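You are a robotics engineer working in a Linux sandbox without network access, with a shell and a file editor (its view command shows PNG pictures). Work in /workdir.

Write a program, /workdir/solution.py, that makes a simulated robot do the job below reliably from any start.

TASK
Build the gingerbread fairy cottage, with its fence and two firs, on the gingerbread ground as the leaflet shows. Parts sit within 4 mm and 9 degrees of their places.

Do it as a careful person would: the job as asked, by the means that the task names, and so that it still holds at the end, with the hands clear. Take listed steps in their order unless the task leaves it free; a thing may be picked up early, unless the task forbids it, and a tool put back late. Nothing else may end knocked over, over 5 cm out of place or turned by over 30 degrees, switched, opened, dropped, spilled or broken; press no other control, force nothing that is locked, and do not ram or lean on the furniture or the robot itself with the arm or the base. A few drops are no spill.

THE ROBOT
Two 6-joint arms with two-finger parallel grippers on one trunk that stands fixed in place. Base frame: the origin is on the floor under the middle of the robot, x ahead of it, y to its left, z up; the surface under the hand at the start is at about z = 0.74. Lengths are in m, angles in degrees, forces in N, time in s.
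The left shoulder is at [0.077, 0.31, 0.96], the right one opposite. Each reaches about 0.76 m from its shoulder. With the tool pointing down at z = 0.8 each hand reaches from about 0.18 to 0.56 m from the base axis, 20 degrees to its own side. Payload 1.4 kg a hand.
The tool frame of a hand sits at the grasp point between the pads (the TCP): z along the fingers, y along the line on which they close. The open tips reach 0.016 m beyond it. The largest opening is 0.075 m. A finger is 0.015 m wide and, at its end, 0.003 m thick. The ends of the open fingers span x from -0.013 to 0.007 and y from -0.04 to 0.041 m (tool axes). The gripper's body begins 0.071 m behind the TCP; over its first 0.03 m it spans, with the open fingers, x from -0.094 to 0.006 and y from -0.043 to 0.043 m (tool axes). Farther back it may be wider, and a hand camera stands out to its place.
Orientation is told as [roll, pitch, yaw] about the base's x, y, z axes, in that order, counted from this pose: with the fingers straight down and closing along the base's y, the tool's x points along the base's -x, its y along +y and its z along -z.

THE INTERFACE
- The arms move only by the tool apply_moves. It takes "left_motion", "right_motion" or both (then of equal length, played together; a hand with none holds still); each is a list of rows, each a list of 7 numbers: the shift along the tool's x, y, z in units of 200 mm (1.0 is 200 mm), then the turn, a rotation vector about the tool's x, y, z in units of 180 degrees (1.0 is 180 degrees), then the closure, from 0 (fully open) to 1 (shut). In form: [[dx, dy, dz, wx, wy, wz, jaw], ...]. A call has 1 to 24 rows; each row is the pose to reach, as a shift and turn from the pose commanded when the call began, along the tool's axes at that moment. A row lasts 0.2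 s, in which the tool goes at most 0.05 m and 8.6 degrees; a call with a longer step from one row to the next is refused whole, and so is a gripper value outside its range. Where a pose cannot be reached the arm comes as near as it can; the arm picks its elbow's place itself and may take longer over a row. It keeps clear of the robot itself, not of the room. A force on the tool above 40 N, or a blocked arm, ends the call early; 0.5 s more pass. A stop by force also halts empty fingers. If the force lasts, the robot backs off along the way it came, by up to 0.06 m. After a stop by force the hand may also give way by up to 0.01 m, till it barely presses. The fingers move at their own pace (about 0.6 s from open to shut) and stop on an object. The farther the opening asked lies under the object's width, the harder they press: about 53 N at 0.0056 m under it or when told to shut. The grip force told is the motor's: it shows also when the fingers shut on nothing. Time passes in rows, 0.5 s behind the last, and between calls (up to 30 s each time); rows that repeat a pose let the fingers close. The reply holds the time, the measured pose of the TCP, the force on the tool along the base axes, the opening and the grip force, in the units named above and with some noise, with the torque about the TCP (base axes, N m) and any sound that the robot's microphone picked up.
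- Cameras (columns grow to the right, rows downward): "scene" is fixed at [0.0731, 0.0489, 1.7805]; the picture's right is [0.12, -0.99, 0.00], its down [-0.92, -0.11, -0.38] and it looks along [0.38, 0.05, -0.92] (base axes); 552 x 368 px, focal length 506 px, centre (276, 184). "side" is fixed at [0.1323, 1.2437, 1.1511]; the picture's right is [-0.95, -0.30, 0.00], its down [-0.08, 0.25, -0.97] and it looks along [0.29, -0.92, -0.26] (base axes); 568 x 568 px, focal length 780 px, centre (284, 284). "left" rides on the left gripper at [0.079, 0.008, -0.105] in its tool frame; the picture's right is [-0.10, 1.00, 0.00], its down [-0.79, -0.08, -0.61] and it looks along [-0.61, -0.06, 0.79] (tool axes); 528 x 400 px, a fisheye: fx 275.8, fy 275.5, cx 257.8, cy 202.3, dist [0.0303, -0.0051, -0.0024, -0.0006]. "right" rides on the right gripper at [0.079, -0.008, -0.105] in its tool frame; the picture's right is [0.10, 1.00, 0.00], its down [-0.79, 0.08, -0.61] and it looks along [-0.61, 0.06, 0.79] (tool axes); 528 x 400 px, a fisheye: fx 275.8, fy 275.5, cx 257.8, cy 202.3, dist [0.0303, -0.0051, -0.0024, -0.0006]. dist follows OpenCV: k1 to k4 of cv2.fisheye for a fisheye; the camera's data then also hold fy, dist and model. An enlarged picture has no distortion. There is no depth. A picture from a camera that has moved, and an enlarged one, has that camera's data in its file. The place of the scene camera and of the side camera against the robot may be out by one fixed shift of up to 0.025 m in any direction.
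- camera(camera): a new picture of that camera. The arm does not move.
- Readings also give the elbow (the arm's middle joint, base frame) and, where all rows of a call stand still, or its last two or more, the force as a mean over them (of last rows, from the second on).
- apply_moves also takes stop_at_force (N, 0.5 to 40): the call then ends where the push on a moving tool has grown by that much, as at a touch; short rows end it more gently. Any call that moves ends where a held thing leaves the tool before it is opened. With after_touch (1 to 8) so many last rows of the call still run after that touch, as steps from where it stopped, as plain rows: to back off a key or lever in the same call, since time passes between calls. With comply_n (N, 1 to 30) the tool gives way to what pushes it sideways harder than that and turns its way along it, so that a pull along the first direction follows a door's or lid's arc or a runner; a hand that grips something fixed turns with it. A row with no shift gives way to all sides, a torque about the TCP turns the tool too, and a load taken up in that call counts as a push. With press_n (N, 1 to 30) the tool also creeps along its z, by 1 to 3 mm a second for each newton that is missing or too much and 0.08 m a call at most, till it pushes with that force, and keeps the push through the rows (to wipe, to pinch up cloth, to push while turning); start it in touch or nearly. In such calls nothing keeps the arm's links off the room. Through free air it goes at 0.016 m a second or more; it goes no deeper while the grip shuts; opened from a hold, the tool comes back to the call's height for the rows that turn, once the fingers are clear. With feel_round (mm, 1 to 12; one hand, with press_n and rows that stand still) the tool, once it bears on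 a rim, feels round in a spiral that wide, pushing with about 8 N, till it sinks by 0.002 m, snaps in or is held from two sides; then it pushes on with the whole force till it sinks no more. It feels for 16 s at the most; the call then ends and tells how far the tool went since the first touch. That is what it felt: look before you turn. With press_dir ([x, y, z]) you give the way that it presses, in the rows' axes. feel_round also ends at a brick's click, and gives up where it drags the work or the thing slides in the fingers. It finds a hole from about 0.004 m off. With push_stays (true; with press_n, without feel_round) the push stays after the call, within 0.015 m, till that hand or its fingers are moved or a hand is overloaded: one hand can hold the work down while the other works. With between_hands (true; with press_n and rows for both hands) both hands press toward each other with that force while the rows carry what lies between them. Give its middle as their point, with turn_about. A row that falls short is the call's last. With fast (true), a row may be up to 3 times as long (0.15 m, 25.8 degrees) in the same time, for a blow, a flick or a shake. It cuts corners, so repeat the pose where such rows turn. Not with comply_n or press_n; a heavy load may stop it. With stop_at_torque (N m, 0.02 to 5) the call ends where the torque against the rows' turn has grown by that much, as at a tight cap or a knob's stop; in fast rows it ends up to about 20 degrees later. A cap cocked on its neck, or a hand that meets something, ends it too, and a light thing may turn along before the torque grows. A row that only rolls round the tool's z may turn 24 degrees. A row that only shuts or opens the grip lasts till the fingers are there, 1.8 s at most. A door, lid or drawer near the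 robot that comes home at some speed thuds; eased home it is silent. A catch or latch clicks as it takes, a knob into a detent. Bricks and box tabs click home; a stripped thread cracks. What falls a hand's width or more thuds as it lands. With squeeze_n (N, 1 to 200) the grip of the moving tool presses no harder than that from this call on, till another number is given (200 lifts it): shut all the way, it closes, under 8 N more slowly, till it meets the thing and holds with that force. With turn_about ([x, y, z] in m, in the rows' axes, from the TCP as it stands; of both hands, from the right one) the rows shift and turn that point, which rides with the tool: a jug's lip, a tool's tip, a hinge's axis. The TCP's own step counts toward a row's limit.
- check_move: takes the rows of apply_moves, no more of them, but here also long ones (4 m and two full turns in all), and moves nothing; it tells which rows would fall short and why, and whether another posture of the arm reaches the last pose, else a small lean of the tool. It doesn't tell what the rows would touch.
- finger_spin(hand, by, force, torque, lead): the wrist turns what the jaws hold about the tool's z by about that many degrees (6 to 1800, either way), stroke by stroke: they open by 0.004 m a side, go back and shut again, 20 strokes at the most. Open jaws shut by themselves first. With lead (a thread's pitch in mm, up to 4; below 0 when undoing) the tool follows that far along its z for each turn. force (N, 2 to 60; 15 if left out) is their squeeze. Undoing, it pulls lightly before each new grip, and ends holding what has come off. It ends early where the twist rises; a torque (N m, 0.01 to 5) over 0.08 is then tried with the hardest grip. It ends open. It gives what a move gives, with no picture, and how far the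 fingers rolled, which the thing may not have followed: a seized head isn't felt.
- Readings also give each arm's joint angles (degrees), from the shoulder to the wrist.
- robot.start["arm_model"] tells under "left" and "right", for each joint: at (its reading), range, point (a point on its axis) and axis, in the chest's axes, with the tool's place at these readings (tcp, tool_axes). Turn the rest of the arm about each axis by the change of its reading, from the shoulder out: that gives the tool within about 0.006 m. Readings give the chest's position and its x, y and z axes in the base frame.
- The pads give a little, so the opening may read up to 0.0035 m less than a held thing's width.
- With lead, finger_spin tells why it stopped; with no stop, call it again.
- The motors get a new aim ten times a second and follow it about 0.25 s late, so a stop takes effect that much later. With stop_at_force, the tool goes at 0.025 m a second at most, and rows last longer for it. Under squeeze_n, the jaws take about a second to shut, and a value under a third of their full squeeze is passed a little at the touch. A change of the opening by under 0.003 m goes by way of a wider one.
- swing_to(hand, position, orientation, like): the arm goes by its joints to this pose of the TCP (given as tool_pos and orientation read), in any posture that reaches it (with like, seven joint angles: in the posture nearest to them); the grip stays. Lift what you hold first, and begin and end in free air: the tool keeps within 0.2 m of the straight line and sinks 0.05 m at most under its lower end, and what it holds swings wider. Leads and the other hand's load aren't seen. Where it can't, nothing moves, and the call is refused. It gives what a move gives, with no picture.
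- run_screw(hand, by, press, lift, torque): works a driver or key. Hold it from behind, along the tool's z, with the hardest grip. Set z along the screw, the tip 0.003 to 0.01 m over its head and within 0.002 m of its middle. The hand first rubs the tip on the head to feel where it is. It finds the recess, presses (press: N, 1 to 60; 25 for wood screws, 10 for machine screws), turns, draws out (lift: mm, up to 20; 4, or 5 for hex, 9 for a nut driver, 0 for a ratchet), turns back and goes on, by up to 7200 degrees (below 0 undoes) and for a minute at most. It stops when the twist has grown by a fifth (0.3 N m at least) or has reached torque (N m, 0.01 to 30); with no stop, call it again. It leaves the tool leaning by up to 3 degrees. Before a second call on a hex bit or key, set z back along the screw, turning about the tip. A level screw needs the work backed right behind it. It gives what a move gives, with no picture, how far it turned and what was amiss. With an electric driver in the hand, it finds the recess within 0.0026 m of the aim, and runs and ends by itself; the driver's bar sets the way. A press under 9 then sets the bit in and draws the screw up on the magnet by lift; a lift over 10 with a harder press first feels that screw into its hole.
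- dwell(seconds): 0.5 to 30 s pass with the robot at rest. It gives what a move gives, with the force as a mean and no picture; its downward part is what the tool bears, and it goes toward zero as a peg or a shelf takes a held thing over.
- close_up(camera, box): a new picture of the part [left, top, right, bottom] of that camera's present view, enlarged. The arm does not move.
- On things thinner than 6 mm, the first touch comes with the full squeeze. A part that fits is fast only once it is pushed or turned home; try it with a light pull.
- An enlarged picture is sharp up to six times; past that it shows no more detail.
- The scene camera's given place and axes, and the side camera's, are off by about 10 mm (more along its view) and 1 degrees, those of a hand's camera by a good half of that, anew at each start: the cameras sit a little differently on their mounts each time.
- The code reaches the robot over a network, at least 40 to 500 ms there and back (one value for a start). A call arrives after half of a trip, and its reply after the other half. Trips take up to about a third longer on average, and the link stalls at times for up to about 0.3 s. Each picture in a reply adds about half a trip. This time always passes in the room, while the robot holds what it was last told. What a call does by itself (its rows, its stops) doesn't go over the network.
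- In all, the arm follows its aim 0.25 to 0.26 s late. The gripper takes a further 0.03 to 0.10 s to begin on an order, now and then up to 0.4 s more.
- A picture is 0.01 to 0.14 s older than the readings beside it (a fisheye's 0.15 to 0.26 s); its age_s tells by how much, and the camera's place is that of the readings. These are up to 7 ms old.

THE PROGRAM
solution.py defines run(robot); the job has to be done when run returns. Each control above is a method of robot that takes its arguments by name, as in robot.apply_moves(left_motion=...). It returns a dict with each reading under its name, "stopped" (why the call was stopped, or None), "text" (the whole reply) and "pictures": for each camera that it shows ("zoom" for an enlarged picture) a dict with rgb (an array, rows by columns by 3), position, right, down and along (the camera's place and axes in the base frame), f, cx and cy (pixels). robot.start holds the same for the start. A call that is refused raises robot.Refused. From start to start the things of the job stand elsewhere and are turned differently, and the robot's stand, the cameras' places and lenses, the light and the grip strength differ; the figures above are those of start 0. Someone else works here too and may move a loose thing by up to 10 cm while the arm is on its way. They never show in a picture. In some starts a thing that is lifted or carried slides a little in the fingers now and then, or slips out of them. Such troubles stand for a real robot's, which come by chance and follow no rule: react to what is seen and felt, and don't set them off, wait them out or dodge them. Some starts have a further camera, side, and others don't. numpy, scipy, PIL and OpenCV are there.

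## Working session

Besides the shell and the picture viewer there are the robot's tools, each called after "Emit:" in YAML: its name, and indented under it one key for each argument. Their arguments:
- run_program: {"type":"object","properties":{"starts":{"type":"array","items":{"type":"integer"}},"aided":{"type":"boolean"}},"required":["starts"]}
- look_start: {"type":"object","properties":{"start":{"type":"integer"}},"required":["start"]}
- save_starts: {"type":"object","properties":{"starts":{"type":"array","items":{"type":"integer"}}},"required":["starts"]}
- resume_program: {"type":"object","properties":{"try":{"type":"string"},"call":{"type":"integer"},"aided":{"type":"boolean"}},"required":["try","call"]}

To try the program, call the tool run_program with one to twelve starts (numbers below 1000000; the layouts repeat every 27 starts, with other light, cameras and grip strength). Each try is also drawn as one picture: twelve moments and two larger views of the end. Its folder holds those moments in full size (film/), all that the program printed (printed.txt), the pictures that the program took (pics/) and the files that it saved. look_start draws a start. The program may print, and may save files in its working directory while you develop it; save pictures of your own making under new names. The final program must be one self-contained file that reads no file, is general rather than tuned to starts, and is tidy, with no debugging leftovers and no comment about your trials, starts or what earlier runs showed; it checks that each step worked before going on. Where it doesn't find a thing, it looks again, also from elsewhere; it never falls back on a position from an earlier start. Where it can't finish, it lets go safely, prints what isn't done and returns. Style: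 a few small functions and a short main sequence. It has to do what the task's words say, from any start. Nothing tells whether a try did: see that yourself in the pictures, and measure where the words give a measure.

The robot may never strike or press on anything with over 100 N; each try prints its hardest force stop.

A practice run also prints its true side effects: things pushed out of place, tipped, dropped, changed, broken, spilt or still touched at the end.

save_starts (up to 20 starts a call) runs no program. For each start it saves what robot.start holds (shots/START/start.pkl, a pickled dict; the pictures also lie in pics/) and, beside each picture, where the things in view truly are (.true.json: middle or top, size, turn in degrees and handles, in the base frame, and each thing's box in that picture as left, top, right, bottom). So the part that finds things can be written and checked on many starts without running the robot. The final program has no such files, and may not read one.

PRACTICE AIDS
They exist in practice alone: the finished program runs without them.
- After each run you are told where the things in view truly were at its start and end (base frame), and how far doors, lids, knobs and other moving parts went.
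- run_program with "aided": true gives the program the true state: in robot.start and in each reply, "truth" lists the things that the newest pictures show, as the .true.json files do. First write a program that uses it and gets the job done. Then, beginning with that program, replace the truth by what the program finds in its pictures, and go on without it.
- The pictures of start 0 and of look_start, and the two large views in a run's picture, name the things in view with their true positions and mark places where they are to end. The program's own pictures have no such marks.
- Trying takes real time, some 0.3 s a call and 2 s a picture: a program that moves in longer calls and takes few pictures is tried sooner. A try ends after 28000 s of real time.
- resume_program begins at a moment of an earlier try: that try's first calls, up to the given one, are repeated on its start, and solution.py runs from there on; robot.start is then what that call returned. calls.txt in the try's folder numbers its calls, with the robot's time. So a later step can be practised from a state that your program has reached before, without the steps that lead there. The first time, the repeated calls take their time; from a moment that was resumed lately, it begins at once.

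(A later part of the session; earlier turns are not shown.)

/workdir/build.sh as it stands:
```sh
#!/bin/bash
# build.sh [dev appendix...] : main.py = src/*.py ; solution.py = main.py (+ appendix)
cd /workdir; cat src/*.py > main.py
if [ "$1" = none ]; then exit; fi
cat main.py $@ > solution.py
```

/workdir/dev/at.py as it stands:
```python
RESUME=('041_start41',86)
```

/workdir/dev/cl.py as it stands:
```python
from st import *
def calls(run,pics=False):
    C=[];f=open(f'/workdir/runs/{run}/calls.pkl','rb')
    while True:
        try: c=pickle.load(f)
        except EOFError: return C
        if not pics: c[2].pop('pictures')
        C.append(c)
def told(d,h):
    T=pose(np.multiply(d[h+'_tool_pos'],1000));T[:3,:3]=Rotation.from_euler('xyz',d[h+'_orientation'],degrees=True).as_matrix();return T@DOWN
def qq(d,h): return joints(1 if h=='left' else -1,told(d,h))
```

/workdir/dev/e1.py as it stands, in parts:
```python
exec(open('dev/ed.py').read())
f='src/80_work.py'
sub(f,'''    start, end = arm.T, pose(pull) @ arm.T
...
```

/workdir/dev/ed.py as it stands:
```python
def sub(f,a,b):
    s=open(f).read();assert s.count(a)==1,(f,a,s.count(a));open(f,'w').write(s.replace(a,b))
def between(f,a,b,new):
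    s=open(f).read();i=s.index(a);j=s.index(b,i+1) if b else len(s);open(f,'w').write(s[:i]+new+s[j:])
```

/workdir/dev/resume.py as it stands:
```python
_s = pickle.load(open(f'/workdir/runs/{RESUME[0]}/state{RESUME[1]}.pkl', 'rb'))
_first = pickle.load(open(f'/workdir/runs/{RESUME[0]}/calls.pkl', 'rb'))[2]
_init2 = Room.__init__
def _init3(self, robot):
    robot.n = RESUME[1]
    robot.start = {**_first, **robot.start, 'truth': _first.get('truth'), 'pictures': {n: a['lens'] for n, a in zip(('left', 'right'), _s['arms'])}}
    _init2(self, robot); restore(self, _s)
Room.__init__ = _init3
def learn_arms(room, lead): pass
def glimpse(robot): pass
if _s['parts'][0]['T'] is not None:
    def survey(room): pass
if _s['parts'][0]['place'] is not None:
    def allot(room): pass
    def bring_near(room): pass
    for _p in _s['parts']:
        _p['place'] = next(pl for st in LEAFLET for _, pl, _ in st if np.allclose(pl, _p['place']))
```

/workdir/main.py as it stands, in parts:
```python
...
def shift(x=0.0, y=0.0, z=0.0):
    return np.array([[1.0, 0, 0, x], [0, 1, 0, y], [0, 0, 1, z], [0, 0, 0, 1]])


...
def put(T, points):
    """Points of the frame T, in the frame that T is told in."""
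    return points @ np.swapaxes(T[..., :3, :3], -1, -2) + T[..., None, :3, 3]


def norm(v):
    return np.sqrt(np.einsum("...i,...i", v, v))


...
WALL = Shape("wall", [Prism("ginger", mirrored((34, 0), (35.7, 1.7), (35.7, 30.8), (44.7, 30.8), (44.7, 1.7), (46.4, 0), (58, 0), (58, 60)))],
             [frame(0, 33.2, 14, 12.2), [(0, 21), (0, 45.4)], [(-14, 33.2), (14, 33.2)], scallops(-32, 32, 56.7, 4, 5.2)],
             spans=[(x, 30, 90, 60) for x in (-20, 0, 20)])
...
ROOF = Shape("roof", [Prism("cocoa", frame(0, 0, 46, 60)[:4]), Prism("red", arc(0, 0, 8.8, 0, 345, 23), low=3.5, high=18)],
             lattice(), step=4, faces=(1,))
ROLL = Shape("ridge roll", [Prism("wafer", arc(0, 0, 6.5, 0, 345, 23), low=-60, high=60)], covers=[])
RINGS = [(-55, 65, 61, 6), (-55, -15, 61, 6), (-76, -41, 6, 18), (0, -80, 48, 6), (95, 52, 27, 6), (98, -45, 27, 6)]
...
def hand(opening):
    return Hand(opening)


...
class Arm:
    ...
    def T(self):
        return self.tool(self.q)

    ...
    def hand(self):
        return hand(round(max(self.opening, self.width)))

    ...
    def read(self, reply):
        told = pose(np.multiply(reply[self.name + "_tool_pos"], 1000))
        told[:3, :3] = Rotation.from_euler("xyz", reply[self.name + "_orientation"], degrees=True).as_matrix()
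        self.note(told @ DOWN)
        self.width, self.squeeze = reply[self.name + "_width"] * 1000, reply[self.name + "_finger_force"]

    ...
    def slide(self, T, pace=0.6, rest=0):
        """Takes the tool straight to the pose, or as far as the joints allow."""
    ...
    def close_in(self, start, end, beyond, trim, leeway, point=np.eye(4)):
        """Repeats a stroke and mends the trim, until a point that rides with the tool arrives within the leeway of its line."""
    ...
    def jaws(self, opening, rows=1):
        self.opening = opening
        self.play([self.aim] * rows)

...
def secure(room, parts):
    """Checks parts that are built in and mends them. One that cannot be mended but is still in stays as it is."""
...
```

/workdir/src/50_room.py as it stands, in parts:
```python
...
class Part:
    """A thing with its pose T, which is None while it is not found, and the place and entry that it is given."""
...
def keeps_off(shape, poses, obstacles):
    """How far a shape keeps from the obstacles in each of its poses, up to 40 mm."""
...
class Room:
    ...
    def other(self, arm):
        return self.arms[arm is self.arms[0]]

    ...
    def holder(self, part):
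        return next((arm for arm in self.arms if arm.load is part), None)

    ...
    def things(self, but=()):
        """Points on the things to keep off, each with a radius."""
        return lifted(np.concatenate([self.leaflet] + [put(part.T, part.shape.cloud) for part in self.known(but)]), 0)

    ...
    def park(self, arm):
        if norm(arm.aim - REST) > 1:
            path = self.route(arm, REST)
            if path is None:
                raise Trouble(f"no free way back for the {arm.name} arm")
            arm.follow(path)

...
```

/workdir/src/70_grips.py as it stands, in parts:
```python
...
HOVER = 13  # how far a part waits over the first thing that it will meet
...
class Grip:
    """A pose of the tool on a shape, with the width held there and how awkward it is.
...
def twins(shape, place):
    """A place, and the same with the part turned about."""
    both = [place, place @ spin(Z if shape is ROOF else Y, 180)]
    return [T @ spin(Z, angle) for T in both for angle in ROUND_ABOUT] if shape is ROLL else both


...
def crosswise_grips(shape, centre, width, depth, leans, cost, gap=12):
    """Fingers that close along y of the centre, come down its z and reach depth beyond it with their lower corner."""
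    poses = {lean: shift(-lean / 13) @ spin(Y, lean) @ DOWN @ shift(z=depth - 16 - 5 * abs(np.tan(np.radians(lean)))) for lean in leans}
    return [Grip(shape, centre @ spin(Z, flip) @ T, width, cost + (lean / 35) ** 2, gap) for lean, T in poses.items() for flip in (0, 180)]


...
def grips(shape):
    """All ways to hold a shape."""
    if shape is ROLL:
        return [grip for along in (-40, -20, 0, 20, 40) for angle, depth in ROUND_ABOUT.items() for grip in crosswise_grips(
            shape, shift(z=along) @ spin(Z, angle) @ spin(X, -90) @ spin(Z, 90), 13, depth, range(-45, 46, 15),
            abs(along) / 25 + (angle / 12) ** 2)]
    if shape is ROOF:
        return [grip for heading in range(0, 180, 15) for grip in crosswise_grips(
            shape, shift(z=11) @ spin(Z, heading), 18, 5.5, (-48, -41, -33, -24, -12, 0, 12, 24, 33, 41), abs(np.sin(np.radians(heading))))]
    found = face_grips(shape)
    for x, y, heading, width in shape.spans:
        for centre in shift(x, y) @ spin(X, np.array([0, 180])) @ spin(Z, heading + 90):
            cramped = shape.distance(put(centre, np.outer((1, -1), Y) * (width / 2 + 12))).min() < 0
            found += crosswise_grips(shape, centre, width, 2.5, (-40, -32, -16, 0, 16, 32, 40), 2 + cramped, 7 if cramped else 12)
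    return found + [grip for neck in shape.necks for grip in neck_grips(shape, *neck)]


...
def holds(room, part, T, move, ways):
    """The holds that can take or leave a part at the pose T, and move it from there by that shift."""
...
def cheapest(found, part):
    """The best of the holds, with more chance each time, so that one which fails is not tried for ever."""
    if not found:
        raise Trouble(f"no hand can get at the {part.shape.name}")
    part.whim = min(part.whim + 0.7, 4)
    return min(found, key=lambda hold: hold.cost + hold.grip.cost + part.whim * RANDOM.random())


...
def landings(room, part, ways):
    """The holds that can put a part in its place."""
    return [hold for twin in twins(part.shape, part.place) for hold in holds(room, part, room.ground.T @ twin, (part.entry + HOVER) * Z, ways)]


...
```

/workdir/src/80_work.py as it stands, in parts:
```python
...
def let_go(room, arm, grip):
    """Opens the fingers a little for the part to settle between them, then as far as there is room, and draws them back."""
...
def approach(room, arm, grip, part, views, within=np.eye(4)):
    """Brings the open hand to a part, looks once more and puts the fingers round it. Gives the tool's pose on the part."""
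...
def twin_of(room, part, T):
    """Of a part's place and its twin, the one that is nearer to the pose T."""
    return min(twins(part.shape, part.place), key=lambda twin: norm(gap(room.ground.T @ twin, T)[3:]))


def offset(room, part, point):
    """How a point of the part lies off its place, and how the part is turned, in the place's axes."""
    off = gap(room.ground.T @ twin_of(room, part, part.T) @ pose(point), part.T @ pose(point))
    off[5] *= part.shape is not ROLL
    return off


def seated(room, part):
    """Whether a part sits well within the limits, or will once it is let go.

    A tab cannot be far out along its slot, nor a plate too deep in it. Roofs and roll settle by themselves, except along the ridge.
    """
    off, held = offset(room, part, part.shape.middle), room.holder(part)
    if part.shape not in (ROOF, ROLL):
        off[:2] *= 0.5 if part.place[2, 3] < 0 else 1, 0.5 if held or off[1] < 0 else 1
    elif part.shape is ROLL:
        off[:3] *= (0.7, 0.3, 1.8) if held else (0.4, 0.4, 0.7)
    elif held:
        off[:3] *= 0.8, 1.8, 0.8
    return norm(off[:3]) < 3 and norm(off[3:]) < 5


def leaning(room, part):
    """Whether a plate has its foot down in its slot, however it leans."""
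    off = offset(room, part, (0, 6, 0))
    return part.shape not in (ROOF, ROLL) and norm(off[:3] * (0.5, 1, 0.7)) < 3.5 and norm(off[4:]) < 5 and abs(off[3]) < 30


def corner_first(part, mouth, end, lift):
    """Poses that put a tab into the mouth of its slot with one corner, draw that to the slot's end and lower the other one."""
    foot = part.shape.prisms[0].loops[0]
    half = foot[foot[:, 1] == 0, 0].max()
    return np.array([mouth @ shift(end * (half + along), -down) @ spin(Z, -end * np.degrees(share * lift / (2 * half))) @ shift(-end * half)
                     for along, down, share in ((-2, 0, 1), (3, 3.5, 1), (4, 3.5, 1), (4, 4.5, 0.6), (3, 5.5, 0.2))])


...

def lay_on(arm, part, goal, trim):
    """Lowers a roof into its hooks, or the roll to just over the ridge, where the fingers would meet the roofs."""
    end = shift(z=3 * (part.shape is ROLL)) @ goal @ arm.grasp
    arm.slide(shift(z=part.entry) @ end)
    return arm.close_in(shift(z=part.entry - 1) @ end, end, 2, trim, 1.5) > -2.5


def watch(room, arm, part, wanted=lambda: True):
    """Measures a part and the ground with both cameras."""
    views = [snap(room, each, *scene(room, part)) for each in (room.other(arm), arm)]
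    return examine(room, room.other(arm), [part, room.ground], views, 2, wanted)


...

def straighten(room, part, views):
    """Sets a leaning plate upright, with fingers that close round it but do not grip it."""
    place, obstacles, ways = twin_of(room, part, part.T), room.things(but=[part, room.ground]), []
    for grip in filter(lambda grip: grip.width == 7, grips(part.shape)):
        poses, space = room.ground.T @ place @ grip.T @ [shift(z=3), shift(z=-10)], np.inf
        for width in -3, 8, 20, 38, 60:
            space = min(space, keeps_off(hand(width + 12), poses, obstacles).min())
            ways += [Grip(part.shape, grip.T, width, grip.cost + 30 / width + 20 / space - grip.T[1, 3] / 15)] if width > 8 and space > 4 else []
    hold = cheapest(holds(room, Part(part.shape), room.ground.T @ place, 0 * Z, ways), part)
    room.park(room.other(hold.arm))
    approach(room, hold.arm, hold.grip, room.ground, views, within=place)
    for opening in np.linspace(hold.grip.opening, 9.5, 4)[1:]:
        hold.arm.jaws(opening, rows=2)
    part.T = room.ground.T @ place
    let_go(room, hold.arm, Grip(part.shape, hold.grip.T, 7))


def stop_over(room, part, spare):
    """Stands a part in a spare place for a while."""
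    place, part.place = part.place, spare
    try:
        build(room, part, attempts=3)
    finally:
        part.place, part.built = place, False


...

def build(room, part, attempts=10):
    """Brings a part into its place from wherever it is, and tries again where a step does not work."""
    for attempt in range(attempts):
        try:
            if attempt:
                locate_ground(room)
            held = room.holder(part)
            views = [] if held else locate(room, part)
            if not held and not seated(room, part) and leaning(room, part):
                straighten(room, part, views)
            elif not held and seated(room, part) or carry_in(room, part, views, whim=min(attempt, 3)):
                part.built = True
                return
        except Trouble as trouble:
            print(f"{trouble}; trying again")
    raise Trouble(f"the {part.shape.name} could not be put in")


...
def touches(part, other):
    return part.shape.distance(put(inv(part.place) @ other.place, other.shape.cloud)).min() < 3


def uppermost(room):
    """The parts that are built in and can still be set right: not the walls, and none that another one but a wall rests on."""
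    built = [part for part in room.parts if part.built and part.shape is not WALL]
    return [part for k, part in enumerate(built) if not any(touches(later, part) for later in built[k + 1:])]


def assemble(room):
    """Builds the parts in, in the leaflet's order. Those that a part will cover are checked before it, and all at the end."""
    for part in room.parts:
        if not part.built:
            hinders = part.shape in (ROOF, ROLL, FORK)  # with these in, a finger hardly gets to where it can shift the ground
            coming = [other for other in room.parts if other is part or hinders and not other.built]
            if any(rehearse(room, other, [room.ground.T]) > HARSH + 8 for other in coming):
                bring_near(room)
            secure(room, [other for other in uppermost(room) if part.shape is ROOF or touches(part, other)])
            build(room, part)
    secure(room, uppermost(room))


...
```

```bash
cd /workdir; for r in runs/05[346]_start*; do echo "== $r $(grep 'plan ridge' $r/log.txt | tail -1 | sed 's/.*roll//' | cut -c1-90)"; a=$(grep "plan ridge" $r/log.txt | tail -1 | awk '{print $1}'); b=$(grep -E "STATE built ridge" $r/log.txt | head -1 | awk '{print $1}'); ./lk ${r#runs/} ${a:-0} ${b:-0} "lay_on|seated" 120 | sed 's/ridge roll//' | head -5; done
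```

```text
== runs/053_start142   left w13 tips [ 0.  -2.6 -1.8] z [ 0.   -0.97 -0.26] cost 2.9;
 412 820 lay_on True [-0.6 3.3 0.5 0 -0.2 -0.1] F [1.0, -0.3, 2.5]
 414 820 seated  True [-0.9 4.1 0.7 0.1 -0.3 -0.]
 420 826 seated  True [0 2.4 1.5 -0.3 -0.7 0.]
== runs/053_start146   right w13 tips [ -0.1  -0.1 -21.2] z [-0.41 -0.88 -0.26] cost 9.7;
 467 891 lay_on True [0.7 1.6 0.8 -0.1 -0.1 0.1] F [1.1, -0.1, -0.5]
 469 891 seated  False [1.3 1.6 1.7 0.3 0.2 0.]
 471 893 seated  True [1.2 1.7 1.4 0.2 0.2 0.]
 477 899 seated  True [-0.3 0.7 2.7 -0.1 -0.1 0.]
== runs/053_start148   left w13 tips [-0.  -1.  22.9] z [-0.   -0.87  0.5 ] cost 4.3;
 515 1012 lay_on True [-0.7 3.6 1.4 -0.5 -0.1 0.] F [0.3, 1.1, 1.8]
 517 1012 seated  False [1.5 3.7 2.5 -0.3 0.1 -0.]
 519 1016 seated  False [1.3 3.5 2.8 -0.4 0.3 -0.]
 521 1019 seated  False [1.5 3.5 2.9 -0.6 0.4 -0.]
 524 1025 lay_on True [0 4.3 0.4 0.1 0.3 0.4] F [0.0, 1.8, 3.7]
== runs/053_start155   right w13 tips [-0. -4.  0.] z [-0. -1.  0.] cost 2.9;
 492 1030 lay_on True [-0.5 3.3 -0.2 -0.3 0.1 -0.1] F [1.2, 1.3, 1.6]
 494 1030 seated  True [-0.4 3.3 0.1 0.3 0.3 0.]
 500 1037 seated  True [0 2.2 0.2 -0.1 -0.3 -0.]
== runs/053_start157   left w13 tips [ 0.  -2.6 -1.8] z [ 0.   -0.97 -0.26] cost 2.7;
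 378 865 lay_on True [-0.9 3 -0.2 0.3 0.1 -0.] F [-0.9, 0.8, 1.6]
 380 865 seated  True [-1.6 3.2 -1.2 0.2 0 -0.]
 386 874 seated  True [0 0.5 -1.5 0.1 -0.4 -0.]
== runs/053_start164   left w13 tips [ 0.  -1.  -2.9] z [ 0.   -0.87 -0.5 ] cost 3.7;
 504 1110 lay_on True [-0.7 4.1 -0.1 -0.1 0.1 -0.2] F [1.4, 0.5, 2.1]
 506 1110 seated  True [-1.4 4.1 1.4 -0.3 0.6 -0.]
 512 1118 seated  True [-0.6 1 0.9 -0.4 -0.2 0.]
== runs/053_start181   right w13 tips [ -0.   -1.  -17.1] z [-0.   -0.87  0.5 ] cost 4.5;
 582 1246 lay_on True [-0.7 3.3 0.5 -0.3 0.1 0.] F [-3.0, -3.0, 0.7]
 584 1246 seated  True [1.2 5.1 1.2 -1.7 1.8 -0.]
 590 1252 seated  True [-0.7 0.7 1.1 0.1 0.3 0.]
== runs/053_start188   right w13 tips [ 0.  -1.  17.1] z [ 0.   -0.87 -0.5 ] cost 5.2;
 675 1408 lay_on True [1 3.4 0 -0.1 -0.1 -0.] F [-0.9, -1.2, 0.7]
 679 1411 seated  True [0.4 4 0.3 0.4 0.3 0.]
 687 1423 seated  True [0.5 2.1 -0.6 -0.1 1.6 0.]
== runs/054_start162   right w13 tips [ -0.  -4. -20.] z [-0. -1.  0.] cost 3.5;
 472 880 lay_on True [-0.2 3.4 0.5 -0.1 -0.1 -0.2] F [-0.8, 0.6, 1.9]
 474 880 seated  True [0.7 4.2 0 0.5 0.2 -0.]
 480 886 seated  True [0.2 1 1.3 0.3 -0.3 -0.]
== runs/054_start163   right w13 tips [ -0.    0.7 -37.2] z [-0.   -0.71  0.71] cost 8.3;
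 474 1052 lay_on True [0.6 2.9 -1 0.2 -0.3 0.1] F [-0.9, -2.7, 0.4]
 476 1052 seated  True [-1.2 4.3 -1.4 0.8 -0.4 0.]
 482 1059 seated  True [-0.5 1.8 -0.8 0.6 0 -0.]
== runs/054_start167   left w13 tips [ 0.  -2.6 -1.8] z [ 0.   -0.97 -0.26] cost 3.9;
 461 896 lay_on True [0.5 4.1 -0.7 0.4 0 -0.] F [0.1, -0.5, 1.0]
 463 896 seated  True [-0.4 4.3 -1.1 0.3 0.1 0.]
 469 902 seated  True [0.8 1.6 -0.8 -0.1 -0.7 0.]
== runs/054_start170   left w13 tips [ 0.6 -2.5 18.2] z [ 0.22 -0.94 -0.26] cost 4.9;
 445 844 lay_on True [-0.2 3.5 -0.2 0.1 -0.1 0.2] F [0.7, -1.0, 1.9]
 447 844 seated  True [-1.3 3.3 -0.3 -0.2 -0.2 0.]
 453 850 seated  True [0.7 1.1 -0.5 -0.2 -0.9 -0.]
== runs/054_start175   left w13 tips [-0.  -2.6  1.8] z [-0.   -0.97  0.26] cost 3.0;
 470 976 lay_on True [0.8 3.9 0 0 0 0.1] F [1.0, -0.3, 0.7]
 472 976 seated  False [3.3 1.9 -27.2 0.2 0.3 -0.]
 474 979 seated  False [3.3 1.9 -27.3 0.3 0.4 -0.]
 476 982 seated  False [3.1 1.9 -27.3 0.2 0.3 -0.]
 480 993 lay_on True [0.7 4.3 0.5 -0.2 0.1 0.3] F [0.1, 1.1, 2.7]
== runs/054_start178   right w13 tips [ 0.   0.7 -2.8] z [ 0.   -0.71 -0.71] cost 5.2;
 475 965 lay_on True [-1 4.3 -0.3 0.1 0.2 0.] F [3.3, 5.6, 1.6]
 477 965 seated  True [-0.8 3.8 -1.2 -0.1 0.4 0.]
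 483 972 seated  True [-0.1 1.1 -2.8 0 0 0.]
== runs/054_start180   left w13 tips [-0.  -1.  42.9] z [-0.   -0.87  0.5 ] cost 5.3;
 416 781 lay_on True [0 4.6 0.5 0 0.1 -0.3] F [0.5, -1.2, 3.5]
 418 781 seated  True [0.5 4.9 1.1 0.1 0.2 -0.]
 424 787 seated  True [-0.3 0.9 -0.4 -0.1 -0.1 0.]
== runs/054_start215   right w13 tips [-0.  -1.  42.9] z [-0.   -0.87  0.5 ] cost 5.6;
 573 1174 lay_on True [0.4 2.6 -0.9 -0.2 0.1 0.] F [-2.5, -1.3, 1.2]
 575 1174 seated  True [1.4 2.9 0 -0.2 -0.1 -0.]
 581 1180 seated  True [0.9 0.8 0.4 0.3 0.2 0.]
== runs/056_start192   right w13 tips [  0.6  -1.4 -20. ] z [ 0.42 -0.91 -0.  ] cost 8.2;
 470 934 lay_on True [0 1.8 0.3 0.2 0.3 0.2] F [-0.3, 2.1, 0.8]
 472 934 seated  True [0.7 2.4 1.5 0.3 0.1 0.]
 478 940 seated  True [-0.6 1.5 1.4 -0.1 0 0.]
== runs/056_start193   left w13 tips [-0.  -1.   2.9] z [-0.   -0.87  0.5 ] cost 3.2;
 515 950 lay_on True [0.5 3.5 0.8 -0.4 0.1 0.] F [0.5, 0.1, 1.8]
 517 950 seated  False [2.3 3.4 1.9 -0.5 0.3 0.]
 519 955 seated  False [2.4 3.3 2.2 -0.5 0.4 0.]
 521 957 seated  False [2.6 3.4 2.3 -0.5 0.6 0.]
 525 966 lay_on True [0.4 3.9 -1 0.4 -0.1 -0.] F [-0.8, 0.4, 1.2]
== runs/056_start198   right w13 tips [-0.  -2.6  1.8] z [-0.   -0.97  0.26] cost 2.8;
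 464 901 lay_on True [-0.9 4.1 0.6 -0.4 -0.1 0.1] F [0.5, 1.0, 1.7]
 466 901 seated  True [0.1 4.6 0.3 0 0.1 0.]
 472 907 seated  True [0.5 1.3 0.8 -0.3 -0.2 -0.]
== runs/056_start199   right w13 tips [ 0.  -1.  -2.9] z [ 0.   -0.87 -0.5 ] cost 5.2;
 563 1058 lay_on True [-1.2 4.1 0.2 0.4 0.1 -0.1] F [-0.5, -1.4, 2.9]
 565 1058 seated  False [0.3 4.5 -2.3 0.2 0.1 -0.]
 567 1061 seated  False [0.5 4.7 -2.2 0.3 0 0.]
 569 1064 seated  False [0.5 4.7 -2.4 0.3 0 0.]
 575 1078 lay_on True [-1.6 4.8 -0.2 -0.1 0.1 -0.2] F [-0.7, -0.5, 3.4]
== runs/056_start201   left w13 tips [ -0.   -2.6 -38.2] z [-0.   -0.97  0.26] cost 4.4;
 515 1107 lay_on True [0.4 4.4 0.5 -0.4 0.1 -0.2] F [1.3, 0.2, 1.7]
 517 1107 seated  False [2.3 4.5 1.6 -0.5 0.4 -0.]
 519 1111 seated  False [2.4 4.5 1.4 -0.5 0.4 -0.]
 521 1114 seated  False [2.4 4.6 1.4 -0.5 0.5 -0.]
 524 1121 lay_on True [0.4 4.3 0.3 0 -0.1 -0.1] F [0.7, 0.0, 2.0]
== runs/056_start204 
== runs/056_start206   right w13 tips [ 0.   0.7 -2.8] z [ 0.   -0.71 -0.71] cost 6.6;
 393 799 lay_on True [0.3 4.3 -0.7 0 -0.1 0.1] F [-0.4, -0.4, 0.1]
 395 799 seated  False [1.7 4.4 -2.3 -0.2 -0.1 0.]
 397 802 seated  False [1.4 4.3 -2.5 -0.2 -0.1 -0.]
 399 805 seated  False [1.8 4.3 -2.6 -0.2 -0.2 -0.]
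 405 821 lay_on True [-1.5 4.5 1.2 -0.1 0.4 -0.2] F [-0.3, -0.8, 2.9]
== runs/056_start213   left w13 tips [  0.   -2.6 -21.8] z [ 0.   -0.97 -0.26] cost 4.3;
 579 1231 lay_on True [-0.1 3.3 -0.8 0.3 0.1 -0.] F [-0.1, -0.1, 1.9]
 581 1231 seated  True [0 2.7 -1.4 0.6 0.2 0.]
 587 1238 seated  True [-0.6 2.6 -0.3 0.1 0 -0.]
```

```bash
cd /workdir; ./lk 056_start204 0 2000 "plan|RETRY|clasp|STATE built" 200 | head -50; echo; grep -h -A8 -E "plan (doorway|window) gable +(left|right) w(23|26) " runs/0[345]*/log.txt | grep -E "plan|clasp|slipped out.*trying" | sed 's/cpu *[0-9]* //; s/  */ /g' | cut -c1-140 | head -50
```

```text
 100 223 plan doorway gable left w31 tips [62.5 60.1 -3.4] z [0 -0.95 -0.31] cost 0.7;
 107 237 clasp 31 -> 29.7 6.7
 111 244 RETRY the doorway gable slipped out of the left hand; trying again
 125 272 plan doorway gable right w23 tips [-26.2 47.9 0.5] z [0 -0.53 -0.85] cost 5.5;
 135 297 clasp 23 -> 23.9 5.5
 138 303 RETRY the doorway gable slipped out of the right hand; trying again
 146 317 plan doorway gable right w23 tips [26.2 47.9 0.5] z [0 -0.53 -0.85] cost 5.4;
 156 340 clasp 23 -> 23.3 4.1
 159 345 RETRY the doorway gable slipped out of the right hand; trying again
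 167 358 plan doorway gable right w23 tips [-26.2 47.9 0.5] z [0 -0.53 -0.85] cost 5.3;
 177 379 RETRY something is in the way of the fingers at the doorway gable; trying again
 181 384 plan doorway gable right w23 tips [26.2 47.9 0.5] z [0 -0.53 -0.85] cost 7.2;
 189 400 clasp 23 -> 23.4 5.1
 192 406 RETRY the doorway gable slipped out of the right hand; trying again
 200 419 plan doorway gable right w23 tips [-26.2 47.9 0.5] z [0 -0.53 -0.85] cost 6.4;
 210 439 RETRY something is in the way of the fingers at the doorway gable; trying again
 214 446 plan doorway gable right w23 tips [26.2 47.9 0.5] z [0 -0.53 -0.85] cost 6.1;
 224 468 clasp 23 -> 23.5 4.9
 227 473 RETRY the doorway gable slipped out of the right hand; trying again
 231 479 plan doorway gable right w14 tips [-2.1 7 0.5] z [-0.53 0 -0.85] cost 9.1; left w31 tips [62.5 59.3 1.8] z [0 -0.99 0.16] cost 0.8;
 238 496 clasp 14 -> 14.1 6.5
 252 526 clasp 31 -> 28.2 5.7
 255 530 RETRY the right arm was stopped: stopped in row 1 (left hand): the held thing left the tool; the commanded pose is now the measured one; trying again
 258 535 RETRY the right arm was stopped: stopped in row 5 (right hand): the held thing left the tool; the commanded pose is now the measured one; trying again
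 260 539 plan doorway gable left w29 tips [62.5 61.7 2.9] z [0 -0.99 0.16] cost 12.8;
 263 550 RETRY the doorway gable slipped out of the left hand; trying again

 125 272 plan doorway gable right w23 tips [-26.2 47.9 0.5] z [-0. -0.53 -0.85] cost 5.5;
 135 297 clasp 23 -> 23.9 5.5
 138 303 RETRY the doorway gable slipped out of the right hand; trying again
 146 317 plan doorway gable right w23 tips [26.2 47.9 0.5] z [-0. -0.53 -0.85] cost 5.4;
 156 340 clasp 23 -> 23.3 4.1
 159 345 RETRY the doorway gable slipped out of the right hand; trying again
 167 358 plan doorway gable right w23 tips [-26.2 47.9 0.5] z [-0. -0.53 -0.85] cost 5.3;
 181 384 plan doorway gable right w23 tips [26.2 47.9 0.5] z [-0. -0.53 -0.85] cost 7.2;
 189 400 clasp 23 -> 23.4 5.1
 192 406 RETRY the doorway gable slipped out of the right hand; trying again
 200 419 plan doorway gable right w23 tips [-26.2 47.9 0.5] z [-0. -0.53 -0.85] cost 6.4;
 214 446 plan doorway gable right w23 tips [26.2 47.9 0.5] z [-0. -0.53 -0.85] cost 6.1;
 224 468 clasp 23 -> 23.5 4.9
 227 473 RETRY the doorway gable slipped out of the right hand; trying again
```

```bash
cd /workdir; cat > /tmp/e.py <<'EOF'
exec(open('dev/ed.py').read())
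W='src/80_work.py'
between(W,'def lay_on(','def watch(','''def lay_on(arm, part, goal, trim):
    """Lowers a roof into its hooks, or the roll to just over the ridge, with the fingertips clear of the roofs."""
    end = goal @ arm.grasp
    if part.shape is ROLL:
        end = shift(z=np.clip(goal[2, 3] + 1 - put(end, arm.hand.tips)[:, 2].min(), 3, 8)) @ end
    arm.slide(shift(z=part.entry) @ end)
    return arm.close_in(shift(z=part.entry - 1) @ end, end, 2 - (part.shape is ROLL), trim, 1.5) > -2.5


''')
sub(W,"off[:3] *= (0.7, 0.3, 1.8) if held","off[:3] *= (0.7, 0.15, 1.6) if held")
between(W,'def leaning(','def corner_first(','''def astray(room, part):
    """Whether a part only needs a nudge: a roof that has slid along the ridge, or a plate that leans with its foot in its slot."""
    off = offset(room, part, (0, 6, 0))
    if part.shape is ROOF:
        return norm(off[:3] * (0.7, 0.12, 0.7)) < 3 and norm(off[3:]) < 5 and abs(off[1]) > 2
    return part.shape is not ROLL and norm(off[:3] * (0.5, 1, 0.7)) < 3.5 and norm(off[4:]) < 5 and abs(off[3]) < 30


''')
sub(W,"and leaning(room, part):","and astray(room, part):")
between(W,'def straighten(','def stop_over(','''def straighten(room, part, views):
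    """Sets a plate upright, or centres a roof by its knob, with fingers that close round it but do not grip it."""
    place, obstacles, ways = twin_of(room, part, part.T), room.things(but=[part, room.ground]), []
    thickness, across = (18, Y) if part.shape is ROOF else (7, Z)
    for grip in filter(lambda grip: abs(grip.T[:3, 1] @ across) > 0.9, grips(part.shape)):
        poses, space = room.ground.T @ place @ grip.T @ [shift(z=3), shift(z=-10)], np.inf
        for width in -3, 8, 20, 38, 60:
            space = min(space, keeps_off(hand(width + 12), poses, obstacles).min())
            if width > thickness + 2 and space > 4:
                ways.append(Grip(part.shape, grip.T, width, grip.cost + 30 / width + 20 / space - grip.T[1, 3] / 15))
    hold = cheapest(holds(room, Part(part.shape), room.ground.T @ place, 0 * Z, ways), part)
    room.park(room.other(hold.arm))
    approach(room, hold.arm, hold.grip, room.ground, views, within=place)
    for opening in np.linspace(hold.grip.opening, thickness + 2.5, 4)[1:]:
        hold.arm.jaws(opening, rows=2)
    part.T = room.ground.T @ place
    let_go(room, hold.arm, Grip(part.shape, hold.grip.T, thickness))


''')
sub(W,"def build(room, part, attempts=10)","def build(room, part, attempts=14)")
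between(W,'def uppermost(','def assemble(','''def uppermost(room):
    """The parts that are built in and can still be set right: the roofs, and all but the walls that only a wall rests on."""
    built = [part for part in room.parts if part.built and part.shape is not WALL]
    return [part for k, part in enumerate(built) if part.shape is ROOF or not any(touches(later, part) for later in built[k + 1:])]


''')
G='src/70_grips.py'
sub(G,"""            found += crosswise_grips(shape, centre, width, 2.5, (-40, -32, -16, 0, 16, 32, 40), 2 + cramped, 7 if cramped else 12)""",
"""            cost = 2 + cramped + 6 * (abs(x) > 22)  # far from its middle, a plate twists out of the fingers
            found += crosswise_grips(shape, centre, width, 2.5, (-40, -32, -16, 0, 16, 32, 40), cost, 7 if cramped else 12)""")
sub(G,'''    return [hold for twin in twins(part.shape, part.place) for hold in holds(room, part, room.ground.T @ twin, (part.entry + HOVER) * Z, ways)]''',
'''    ground = shift(z=4 if part.shape is ROLL and room.holder(part) else 0) @ room.ground.T
    return [hold for twin in twins(part.shape, part.place) for hold in holds(room, part, ground @ twin, (part.entry + HOVER) * Z, ways)]''')
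EOF
python3 /tmp/e.py; cat dev/ed.py; grep -n "def things" -A14 src/50_room.py; cat src/65_find.py | sed -n 1,140p; for r in 056_start206 056_start199 053_start188 054_start215; do grep -E "STATE (built|checked) (roof|ridge)" runs/$r/log.txt | awk '{printf "%s %s %s; ", $1, $(NF-1), $NF}'; echo; done
```

```text
def sub(f,a,b):
    s=open(f).read();assert s.count(a)==1,(f,a,s.count(a));open(f,'w').write(s.replace(a,b))
def between(f,a,b,new):
    s=open(f).read();i=s.index(a);j=s.index(b,i+1) if b else len(s);open(f,'w').write(s[:i]+new+s[j:])
114:    def things(self, but=()):
115-        """Points on the things to keep off, each with a radius."""
116-        return lifted(np.concatenate([self.leaflet] + [put(part.T, part.shape.cloud) for part in self.known(but)]), 0)
117-
118-    def limbs(self, arm):
119-        """The same for an arm, as it stands and where it is bound."""
120-        poses = np.r_[[arm.T], arm.bound]
121-        return np.r_[lifted(put(poses, arm.hand.cloud).reshape(-1, 3), 0), lifted(arm.balls(arm.solve(poses)).reshape(-1, 3), 72)]
122-
123-    def obstacles(self, arm):
124-        return np.r_[self.things(but=[arm.load]), self.limbs(self.other(arm))]
125-
126-    def clearance(self, arm, q, obstacles, at_work=None):
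127-        """How far the arm and its load keep from the obstacles, the table and the trunk, at each of the joint angles.
128-
# ---------------------------------------------------------------- finding and measuring the parts

PATCHES = [(560, 400), (330, 500), (330, 250), (540, -230), (330, -130), (560, -30), (560, 170), (330, -380), (560, -450)]


def masked(room, views, but=()):
    for view in views:
        view.blockers = view.hands + room.blockers(but)
    return views


def rests(shape, fallen=False):
    """The ways in which a loose thing rests: lying on the table, a board or the lawn, standing in a rack, or as it fell."""
    if shape is GROUND:
        return np.array([shift(z=LAWN)])
    if shape is ROLL:
        poses = [shift(z=z + 6.5) @ UPRIGHT for z in (TABLE, TABLE + 8, LAWN)]
    else:
        poses = [shift(z=z + 3.5) for z in (TABLE, TABLE + 8, LAWN)] + [shift(z=RACKED) @ UPRIGHT] * (0 if shape is ROOF else 4)
    if not fallen:
        return np.array(poses)
    tilted = spin(X, RANDOM.uniform(0, 70, 700) + 90 * (shape is ROLL)) @ spin(Z, RANDOM.uniform(0, 360, 700))
    tilted[:, 2, 3] = RANDOM.choice((TABLE, RACK), 700) - put(tilted, shape.cloud)[..., 2].min(1)
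    return np.r_[poses * 70, tilted]


def best_pose(shape, poses, views):
    """The best pose bred from the given ones, with its rating and its agreement."""
    if not len(poses):
        return None, 0, 0
    poses, ratings = seek(shape, poses, np.full(6, 3.0), views)
    (T,), agreement = fit([(shape, poses[0], [4] * 6, FIRM)], views, reaches=(4, 3, 2, 1.5, 1))
    return T, ratings[0], agreement.mean()


def overlaps(room, shape, T):
    """Whether a pose fills the same space as a part that is known."""
    return any(np.mean(part.shape.distance(put(inv(part.T) @ T, shape.cloud)) < 1) > 0.15 for part in room.known())


def identify(room, arm, wanted, lead, overview):
    """Looks closer at a lead, and notes which of the wanted parts it is. Tells if it is any."""
    rivals = {part.shape: part for part in wanted if part.T is None and part.shape.colour == lead.shape.colour}
    views, radius = [overview], lead.shape.radius + 35
    for least in 0.45, 0.42, 0.38:
        vantage(room, arm, [lead], lead.centre, radius, [view.T[:3, 3] for view in views[-1:]])
        views, results = masked(room, [views[-1], snap(room, arm, lead.centre, radius)]), []
        for shape, part in rivals.items():
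            poses = guesses(views[-1], shape, rests(shape, room.handled))
            poses = np.r_[poses[norm(put(poses, shape.middle[None])[:, 0] - lead.centre) < 50], [lead.T] * 20]
            T, rating, agreement = best_pose(shape, poses, views)
            results.append((rating * (not overlaps(room, shape, T)), agreement, part, T))
        rating, agreement, part, T = max(results, key=lambda result: result[0] * result[1])
        if rating * agreement > least and agreement > 0.4:
            room.found(part, T)
            return True
        if rating < 0.7:
            break
        lead = Part(part.shape, T)
    return False


def follow_leads(room, arm, wanted, overview, least):
    """Looks closer at whatever in the overview resembles a wanted part with at least that rating and agreement."""
    for shape in dict.fromkeys(part.shape for part in wanted):
        mistaken = []
        while any(part.T is None and part.shape is shape for part in wanted) and len(mistaken) < 3:
            overview.blockers = overview.hands + room.blockers() + mistaken
            T, *merits = best_pose(shape, guesses(overview, shape, rests(shape, room.handled)), [overview])
            if np.any(np.less(merits, least)):
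                break
            if not identify(room, arm, wanted, Part(shape, T), overview):
                mistaken.append((shape, T))


def search(room, wanted, patches):
    """Looks over the patches of the table, each time round from another side and less choosily, until all are found."""
    for heading, least in (0, (0.8, 0.3)), (60, (0.7, 0.15)), (-60, (0.6, 0)):
        for x, y in patches:
            arm = room.free_arm(y)
            with contextlib.suppress(Trouble):
                follow_leads(room, arm, wanted, overlook(room, arm, np.array([x, y, LAWN]), 200, heading), least)
            if all(part.T is not None for part in wanted):
                return
    raise Trouble("not to be found: " + ", ".join(part.shape.name for part in wanted if part.T is None))


def level(T):
    """The pose of the ground, made to lie flat on the table."""
    return shift(T[0, 3], T[1, 3], LAWN) @ spin(Z, np.degrees(np.arctan2(T[1, 0], T[0, 0])))


def doubt(part):
    """How far a part may be from where it is presumed, along and about its own axes."""
    return (6, 6, 2, 0.12, 0.12, 3) if part.shape is GROUND else (6, 6, 6, 4, 4, 4)


def seek_nearby(part, views):
    """A fresh guess at a part's pose. The icing of the ground and of a roof also fits one line off, so that is tried as well."""
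    middle, spread = pose(part.shape.middle), (25, 25, 2, 1, 1, 4) if part.shape is GROUND else 9
    about = part.T @ middle @ nudge(RANDOM.normal(size=(20000, 6)) * spread) @ inv(middle)
    T = seek(part.shape, about, np.full(6, 3.0), views)[0][0]
    if part.shape is GROUND:
        rivals = [level(T), *level(part.T) @ pose(grid((0, 12, -12), (0, 12, -12), (0,)))]
    elif part.shape is ROOF:
        rivals = [T, *part.T @ pose(grid((0, 1, -1), (0, 1, -1)) @ ((13, 13, 0), (13, -13, 0)))]
    else:
        return T
    return max(rivals, key=lambda T: fit([(part.shape, T, doubt(part), FIRM)], views, reaches=(5, 4, 3, 2, 1))[1].sum())


def measure(room, parts, views):
    """Fits the parts, with the ground last, to the views as the last camera sees them. Tells if all agree.

    What agrees poorly is sought anew nearby. Ground and roofs have to agree well for that, as their like lines half fit one another.
    """
    poses, views = [level(part.T) if part is room.ground else part.T for part in parts], masked(room, views, but=parts)
    results = []
    for again in True, False:
        fitted, agreement = fit([(part.shape, T, doubt(part), part.squash) for part, T in zip(parts, poses)], views)
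        second, best = np.sort(agreement)[:, -2:].T[[0, -1]]
        if min(best) > (0.4 if len(views) < 3 else 0.32) and min(second) > 0.2:
            results.append((agreement.sum(), fitted))
        doubted = (best < [{GROUND: 0.62, ROOF: 0.56}.get(part.shape, 0.4) for part in parts]) | (second < 0.2)
        if not (again and doubted.any()):
            break
        poses = [seek_nearby(part, views) if poor else T for part, T, poor in zip(parts, poses, doubted)]
    for part, T in zip(parts[::-1], max(results, key=lambda result: result[0])[1][::-1]) if results else ():
        room.found(part, T)
    return bool(results)


def scene(room, part):
    """The middle and the radius of a ball that takes in a part over its place, and enough of the ground."""
    lower = 45 * (part.shape is ROLL)
    return (part.centre + put(room.ground.T @ part.place, part.shape.middle[None])[0]) / 2 - lower * Z, part.shape.radius + 46 + lower


def examine(room, arm, parts, views, least=1, wanted=lambda: True):
    """Measures the parts in at least so many views; the arm adds pictures from new places until they show what is wanted."""
337 built roof; 349 checked roof; 373 built roof; 377 checked roof; 425 ridge roll; 562 ridge roll; 
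380 built roof; 394 checked roof; 419 built roof; 423 checked roof; 583 ridge roll; 730 ridge roll; 
358 built roof; 447 checked roof; 474 built roof; 479 checked roof; 687 ridge roll; 833 ridge roll; 
453 built roof; 553 built roof; 557 checked roof; 581 ridge roll; 730 ridge roll; 
```

```bash
cd /workdir; cat > dev/short.py <<'EOF'
def assemble(room):
    for part in room.parts:
        if not part.built and part.shape is ROLL: build(room, part)
    secure(room, [p for p in uppermost(room) if p.shape in (ROOF, ROLL)])
EOF
echo "RESUME=('056_start206',425)" > dev/at.py; ./build.sh dev/rec.py dev/log.py dev/at.py dev/resume.py dev/short.py; nproc
```

```text
2
```

Emit:
resume_program:
  try: "056_start206"
  call: 425

```text
start 206: the program ran to its end; ended at 1092 s after 126 calls; force stops 0; side effects: none; picture: runs/057_start206/film.png
truly, at the start (base frame, m): gingerbread ground middle [0.528, 0.168, 0.751], turned -96.0 degrees; doorway gable middle [0.555, 0.457, 0.811], turned -94.0 degrees; window gable middle [0.605, 0.454, 0.811], turned -94.0 degrees; cottage door middle [0.511, -0.12, 0.775], turned -86.0 degrees; cottage fence middle [0.518, -0.217, 0.771], turned -86.0 degrees; cottage wall middle [0.451, 0.465, 0.776], turned -94.0 degrees; forked fir half middle [0.562, -0.127, 0.788], turned -86.0 degrees; pointed fir half middle [0.612, -0.123, 0.792], turned -86.0 degrees; cottage wall middle [0.501, 0.461, 0.776], turned -94.0 degrees; forked fir half middle [0.569, -0.23, 0.788], turned -86.0 degrees; pointed fir half middle [0.619, -0.227, 0.792], turned -86.0 degrees; cottage roof middle [0.326, 0.564, 0.76], turned 138.0 degrees; cottage roof middle [0.325, 0.385, 0.76], turned -3.0 degrees; wafer ridge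 roll middle [0.364, -0.278, 0.746], turned -63.0 degrees; marble roof board middle [0.33, 0.46, 0.744], turned -93.0 degrees; moss brownie middle [0.388, -0.38, 0.758], turned -90.0 degrees
truly, at the end (base frame, m): gingerbread ground middle [0.413, 0.115, 0.751], turned -92.0 degrees; doorway gable middle [0.399, 0.171, 0.815], turned -92.0 degrees; window gable middle [0.481, 0.168, 0.815], turned -92.0 degrees; cottage door middle [0.375, 0.192, 0.779], turned 180.0 degrees; cottage fence middle [0.334, 0.118, 0.775], turned 88.0 degrees; cottage wall middle [0.438, 0.127, 0.792], turned 178.0 degrees; forked fir half middle [0.562, -0.127, 0.788], turned -86.0 degrees; pointed fir half middle [0.611, -0.123, 0.792], turned -86.0 degrees; cottage wall middle [0.441, 0.211, 0.792], turned 178.0 degrees; forked fir half middle [0.569, -0.23, 0.788], turned -86.0 degrees; pointed fir half middle [0.619, -0.227, 0.792], turned -86.0 degrees; cottage roof middle [0.442, 0.212, 0.855], turned 88.0 degrees; cottage roof middle [0.441, 0.127, 0.855], turned -92.0 degrees; wafer ridge roll middle [0.436, 0.17, 0.887], turned -92.0 degrees; marble roof board middle [0.33, 0.46, 0.744], turned -93.0 degrees; moss brownie middle [0.388, -0.38, 0.758], turned -90.0 degrees
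truly, parts that move: green brownie box right front ear turns from 90 (shut) to 0 (open) degrees: -0 at the start, -0 to -0 on the way, -0 at the end
the ridge roll slipped out of the left hand; trying again
end t=1092 calls=551 cpu=16 built=9
```

```bash
cd /workdir; r=$(ls runs | tail -1); ./lk $r 0 2000 "plan|stroke|lay_on|seated|straight|let_go|clasp|RETRY" 150
```

```text
 433 865 seated roof False [1.7 -8.4 0.2 -0.5 0 -0.5]
 435 871 seated roof False [1.6 -8.4 0.2 -0.5 0 -0.5]
 440 880 stroke passed 1.1 sq 50.8/0 tool [-0.8 0 1.1 -0.1 -0.2 -0.3] F [0.5, -0.4, 0.9]
 447 891 let_go left 30
 447 891 straightened roof
 453 903 seated roof False [1.6 -3.7 -0.3 -0.2 0 -0.4]
 455 906 seated roof False [1.6 -3.6 -0.2 -0.2 -0.1 -0.4]
 461 921 stroke passed 1.1 sq 50.0/0 tool [-0.4 -1.1 1.1 0.2 -0.1 0.1] F [-0.7, -0.8, 0.3]
 468 931 let_go right 30
 468 931 straightened roof
 474 941 seated roof False [1.6 -3.3 -0.6 0 0 -0.2]
 476 945 seated roof False [1.7 -3 -0.4 0 -0.1 -0.2]
 483 963 stroke passed 1.3 sq 49.9/0 tool [-0.6 -0.1 1.3 -0.1 -0.1 0.1] F [-0.5, 0.3, 1.0]
 490 975 let_go left 30
 490 975 straightened roof
 496 988 seated roof True [1.8 -1 -0.5 0.1 0 -0.1]
 500 997 seated roof True [-0.1 -2 1.3 -0.1 -0.1 0.2]
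 504 1003 seated ridge roll False [-0.6 1.2 6.4 -0.3 -0.1 -0.]
 506 1006 seated ridge roll False [-0.7 0.8 5.9 -0.3 -0.1 -0.]
 506 1006 plan ridge roll left w13 tips [0 -2.6 -1.8] z [0 -0.97 -0.26] cost 2.9;
 511 1019 stroke passed 1.5 sq 25.3/0 tool [0.2 0.1 1.5 0.2 0.1 0.] F [1.6, -1.3, 1.4]
 512 1023 clasp 12 -> 12.4 1.4
 515 1028 RETRY the ridge roll slipped out of the left hand; trying again
 523 1042 seated ridge roll False [-0.8 1.4 8.1 -0.2 0.1 -0.]
 525 1045 seated ridge roll False [-0.7 1.3 8.2 -0.2 0 -0.]
 525 1045 plan ridge roll left w13 tips [0 -2.6 -1.8] z [0 -0.97 -0.26] cost 3.6;
 530 1055 stroke passed 1.3 sq 25.0/0 tool [0.6 -0.3 1.3 0.1 0.1 0.] F [-1.3, -0.9, 0.3]
 534 1065 clasp 12 -> 10.1 1.0
 541 1078 stroke passed 0.9 sq 10.1/1 load [-0.4 -0.9 0.2 -0.2 -0.2 -0.1] F [-0.1, 0.5, 0.8]
 541 1078 lay_on True [-0.4 3.4 0.2 -0.2 -0.2 -0.1] F [-0.1, 0.5, 0.8]
 543 1078 seated ridge roll True [-0.6 3.1 -1.1 -0.3 -0.4 0.]
 547 1084 let_go left 50
 549 1084 seated ridge roll True [-1 0.2 -1.1 0 0.1 -0.]
```

```bash
cd /workdir; ls runs/057_start206 runs/056_start206 | grep -v state; ./lk 057_start206 534 560 "measure|seated" 170; cat dev/sc.py | head -30; grep -n "ROLL" src/30_vision.py src/20_shapes.py
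```

```text
runs/056_start206:
calls.pkl
calls.txt
film
film.png
log.txt
meas.pkl
pics
printed.txt
solution.py

runs/057_start206:
calls.pkl
calls.txt
film
film.png
log.txt
meas.pkl
pics
printed.txt
solution.py
 539 1072 measure True [538, 539] ridge roll [0.66 0.57] moved [-0.9 -2.6 -1.3 -0.4 0.5 -0.5] ground [0.52 0.64] moved [-0.9 0.1 0 0 0.1 0.4]
 543 1078 measure True [542, 543] ridge roll [0.29 0.56] moved [0.3 -0.5 -1 0 -0.4 0.2] ground [0.64 0.58] moved [0.7 -0.4 -0.1 0 0 -0.2]
 543 1078 seated ridge roll True [-0.6 3.1 -1.1 -0.3 -0.4 0.]
 549 1084 measure True [548, 549] ridge roll [0.37 0.67] moved [0.1 -2.9 0 0.3 0.5 -0.] ground [0.65 0.67] moved [0.4 0 0 0 0 -0.1]
 549 1084 seated ridge roll True [-1 0.2 -1.1 0 0.1 -0.]
"sc.py run from to [hand]: the calls"
from cl import *
run=sys.argv[1];C=calls(run)
for k in range(int(sys.argv[2]),int(sys.argv[3])+1):
    n,kw,d=C[k]
    if n=='close_up': continue
    h=sys.argv[4] if len(sys.argv)>4 else next((a[:-7] for a in kw if 'motion' in a),kw.get('hand','left'));r=kw.get(h+'_motion')
    print(k,n[:5],h[0],f"{len(r)}r to{75*(1-r[-1][6]):.1f}" if r else '',kw.get('squeeze_n',''),d['t'],np.array(d[h+'_tool_pos'])*1e3,round(d[h+'_width']*1e3,1),d[h+'_finger_force'],d[h+'_contact_force'],str(d['stopped'] or '')[:60],d.get('heard',''))
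```

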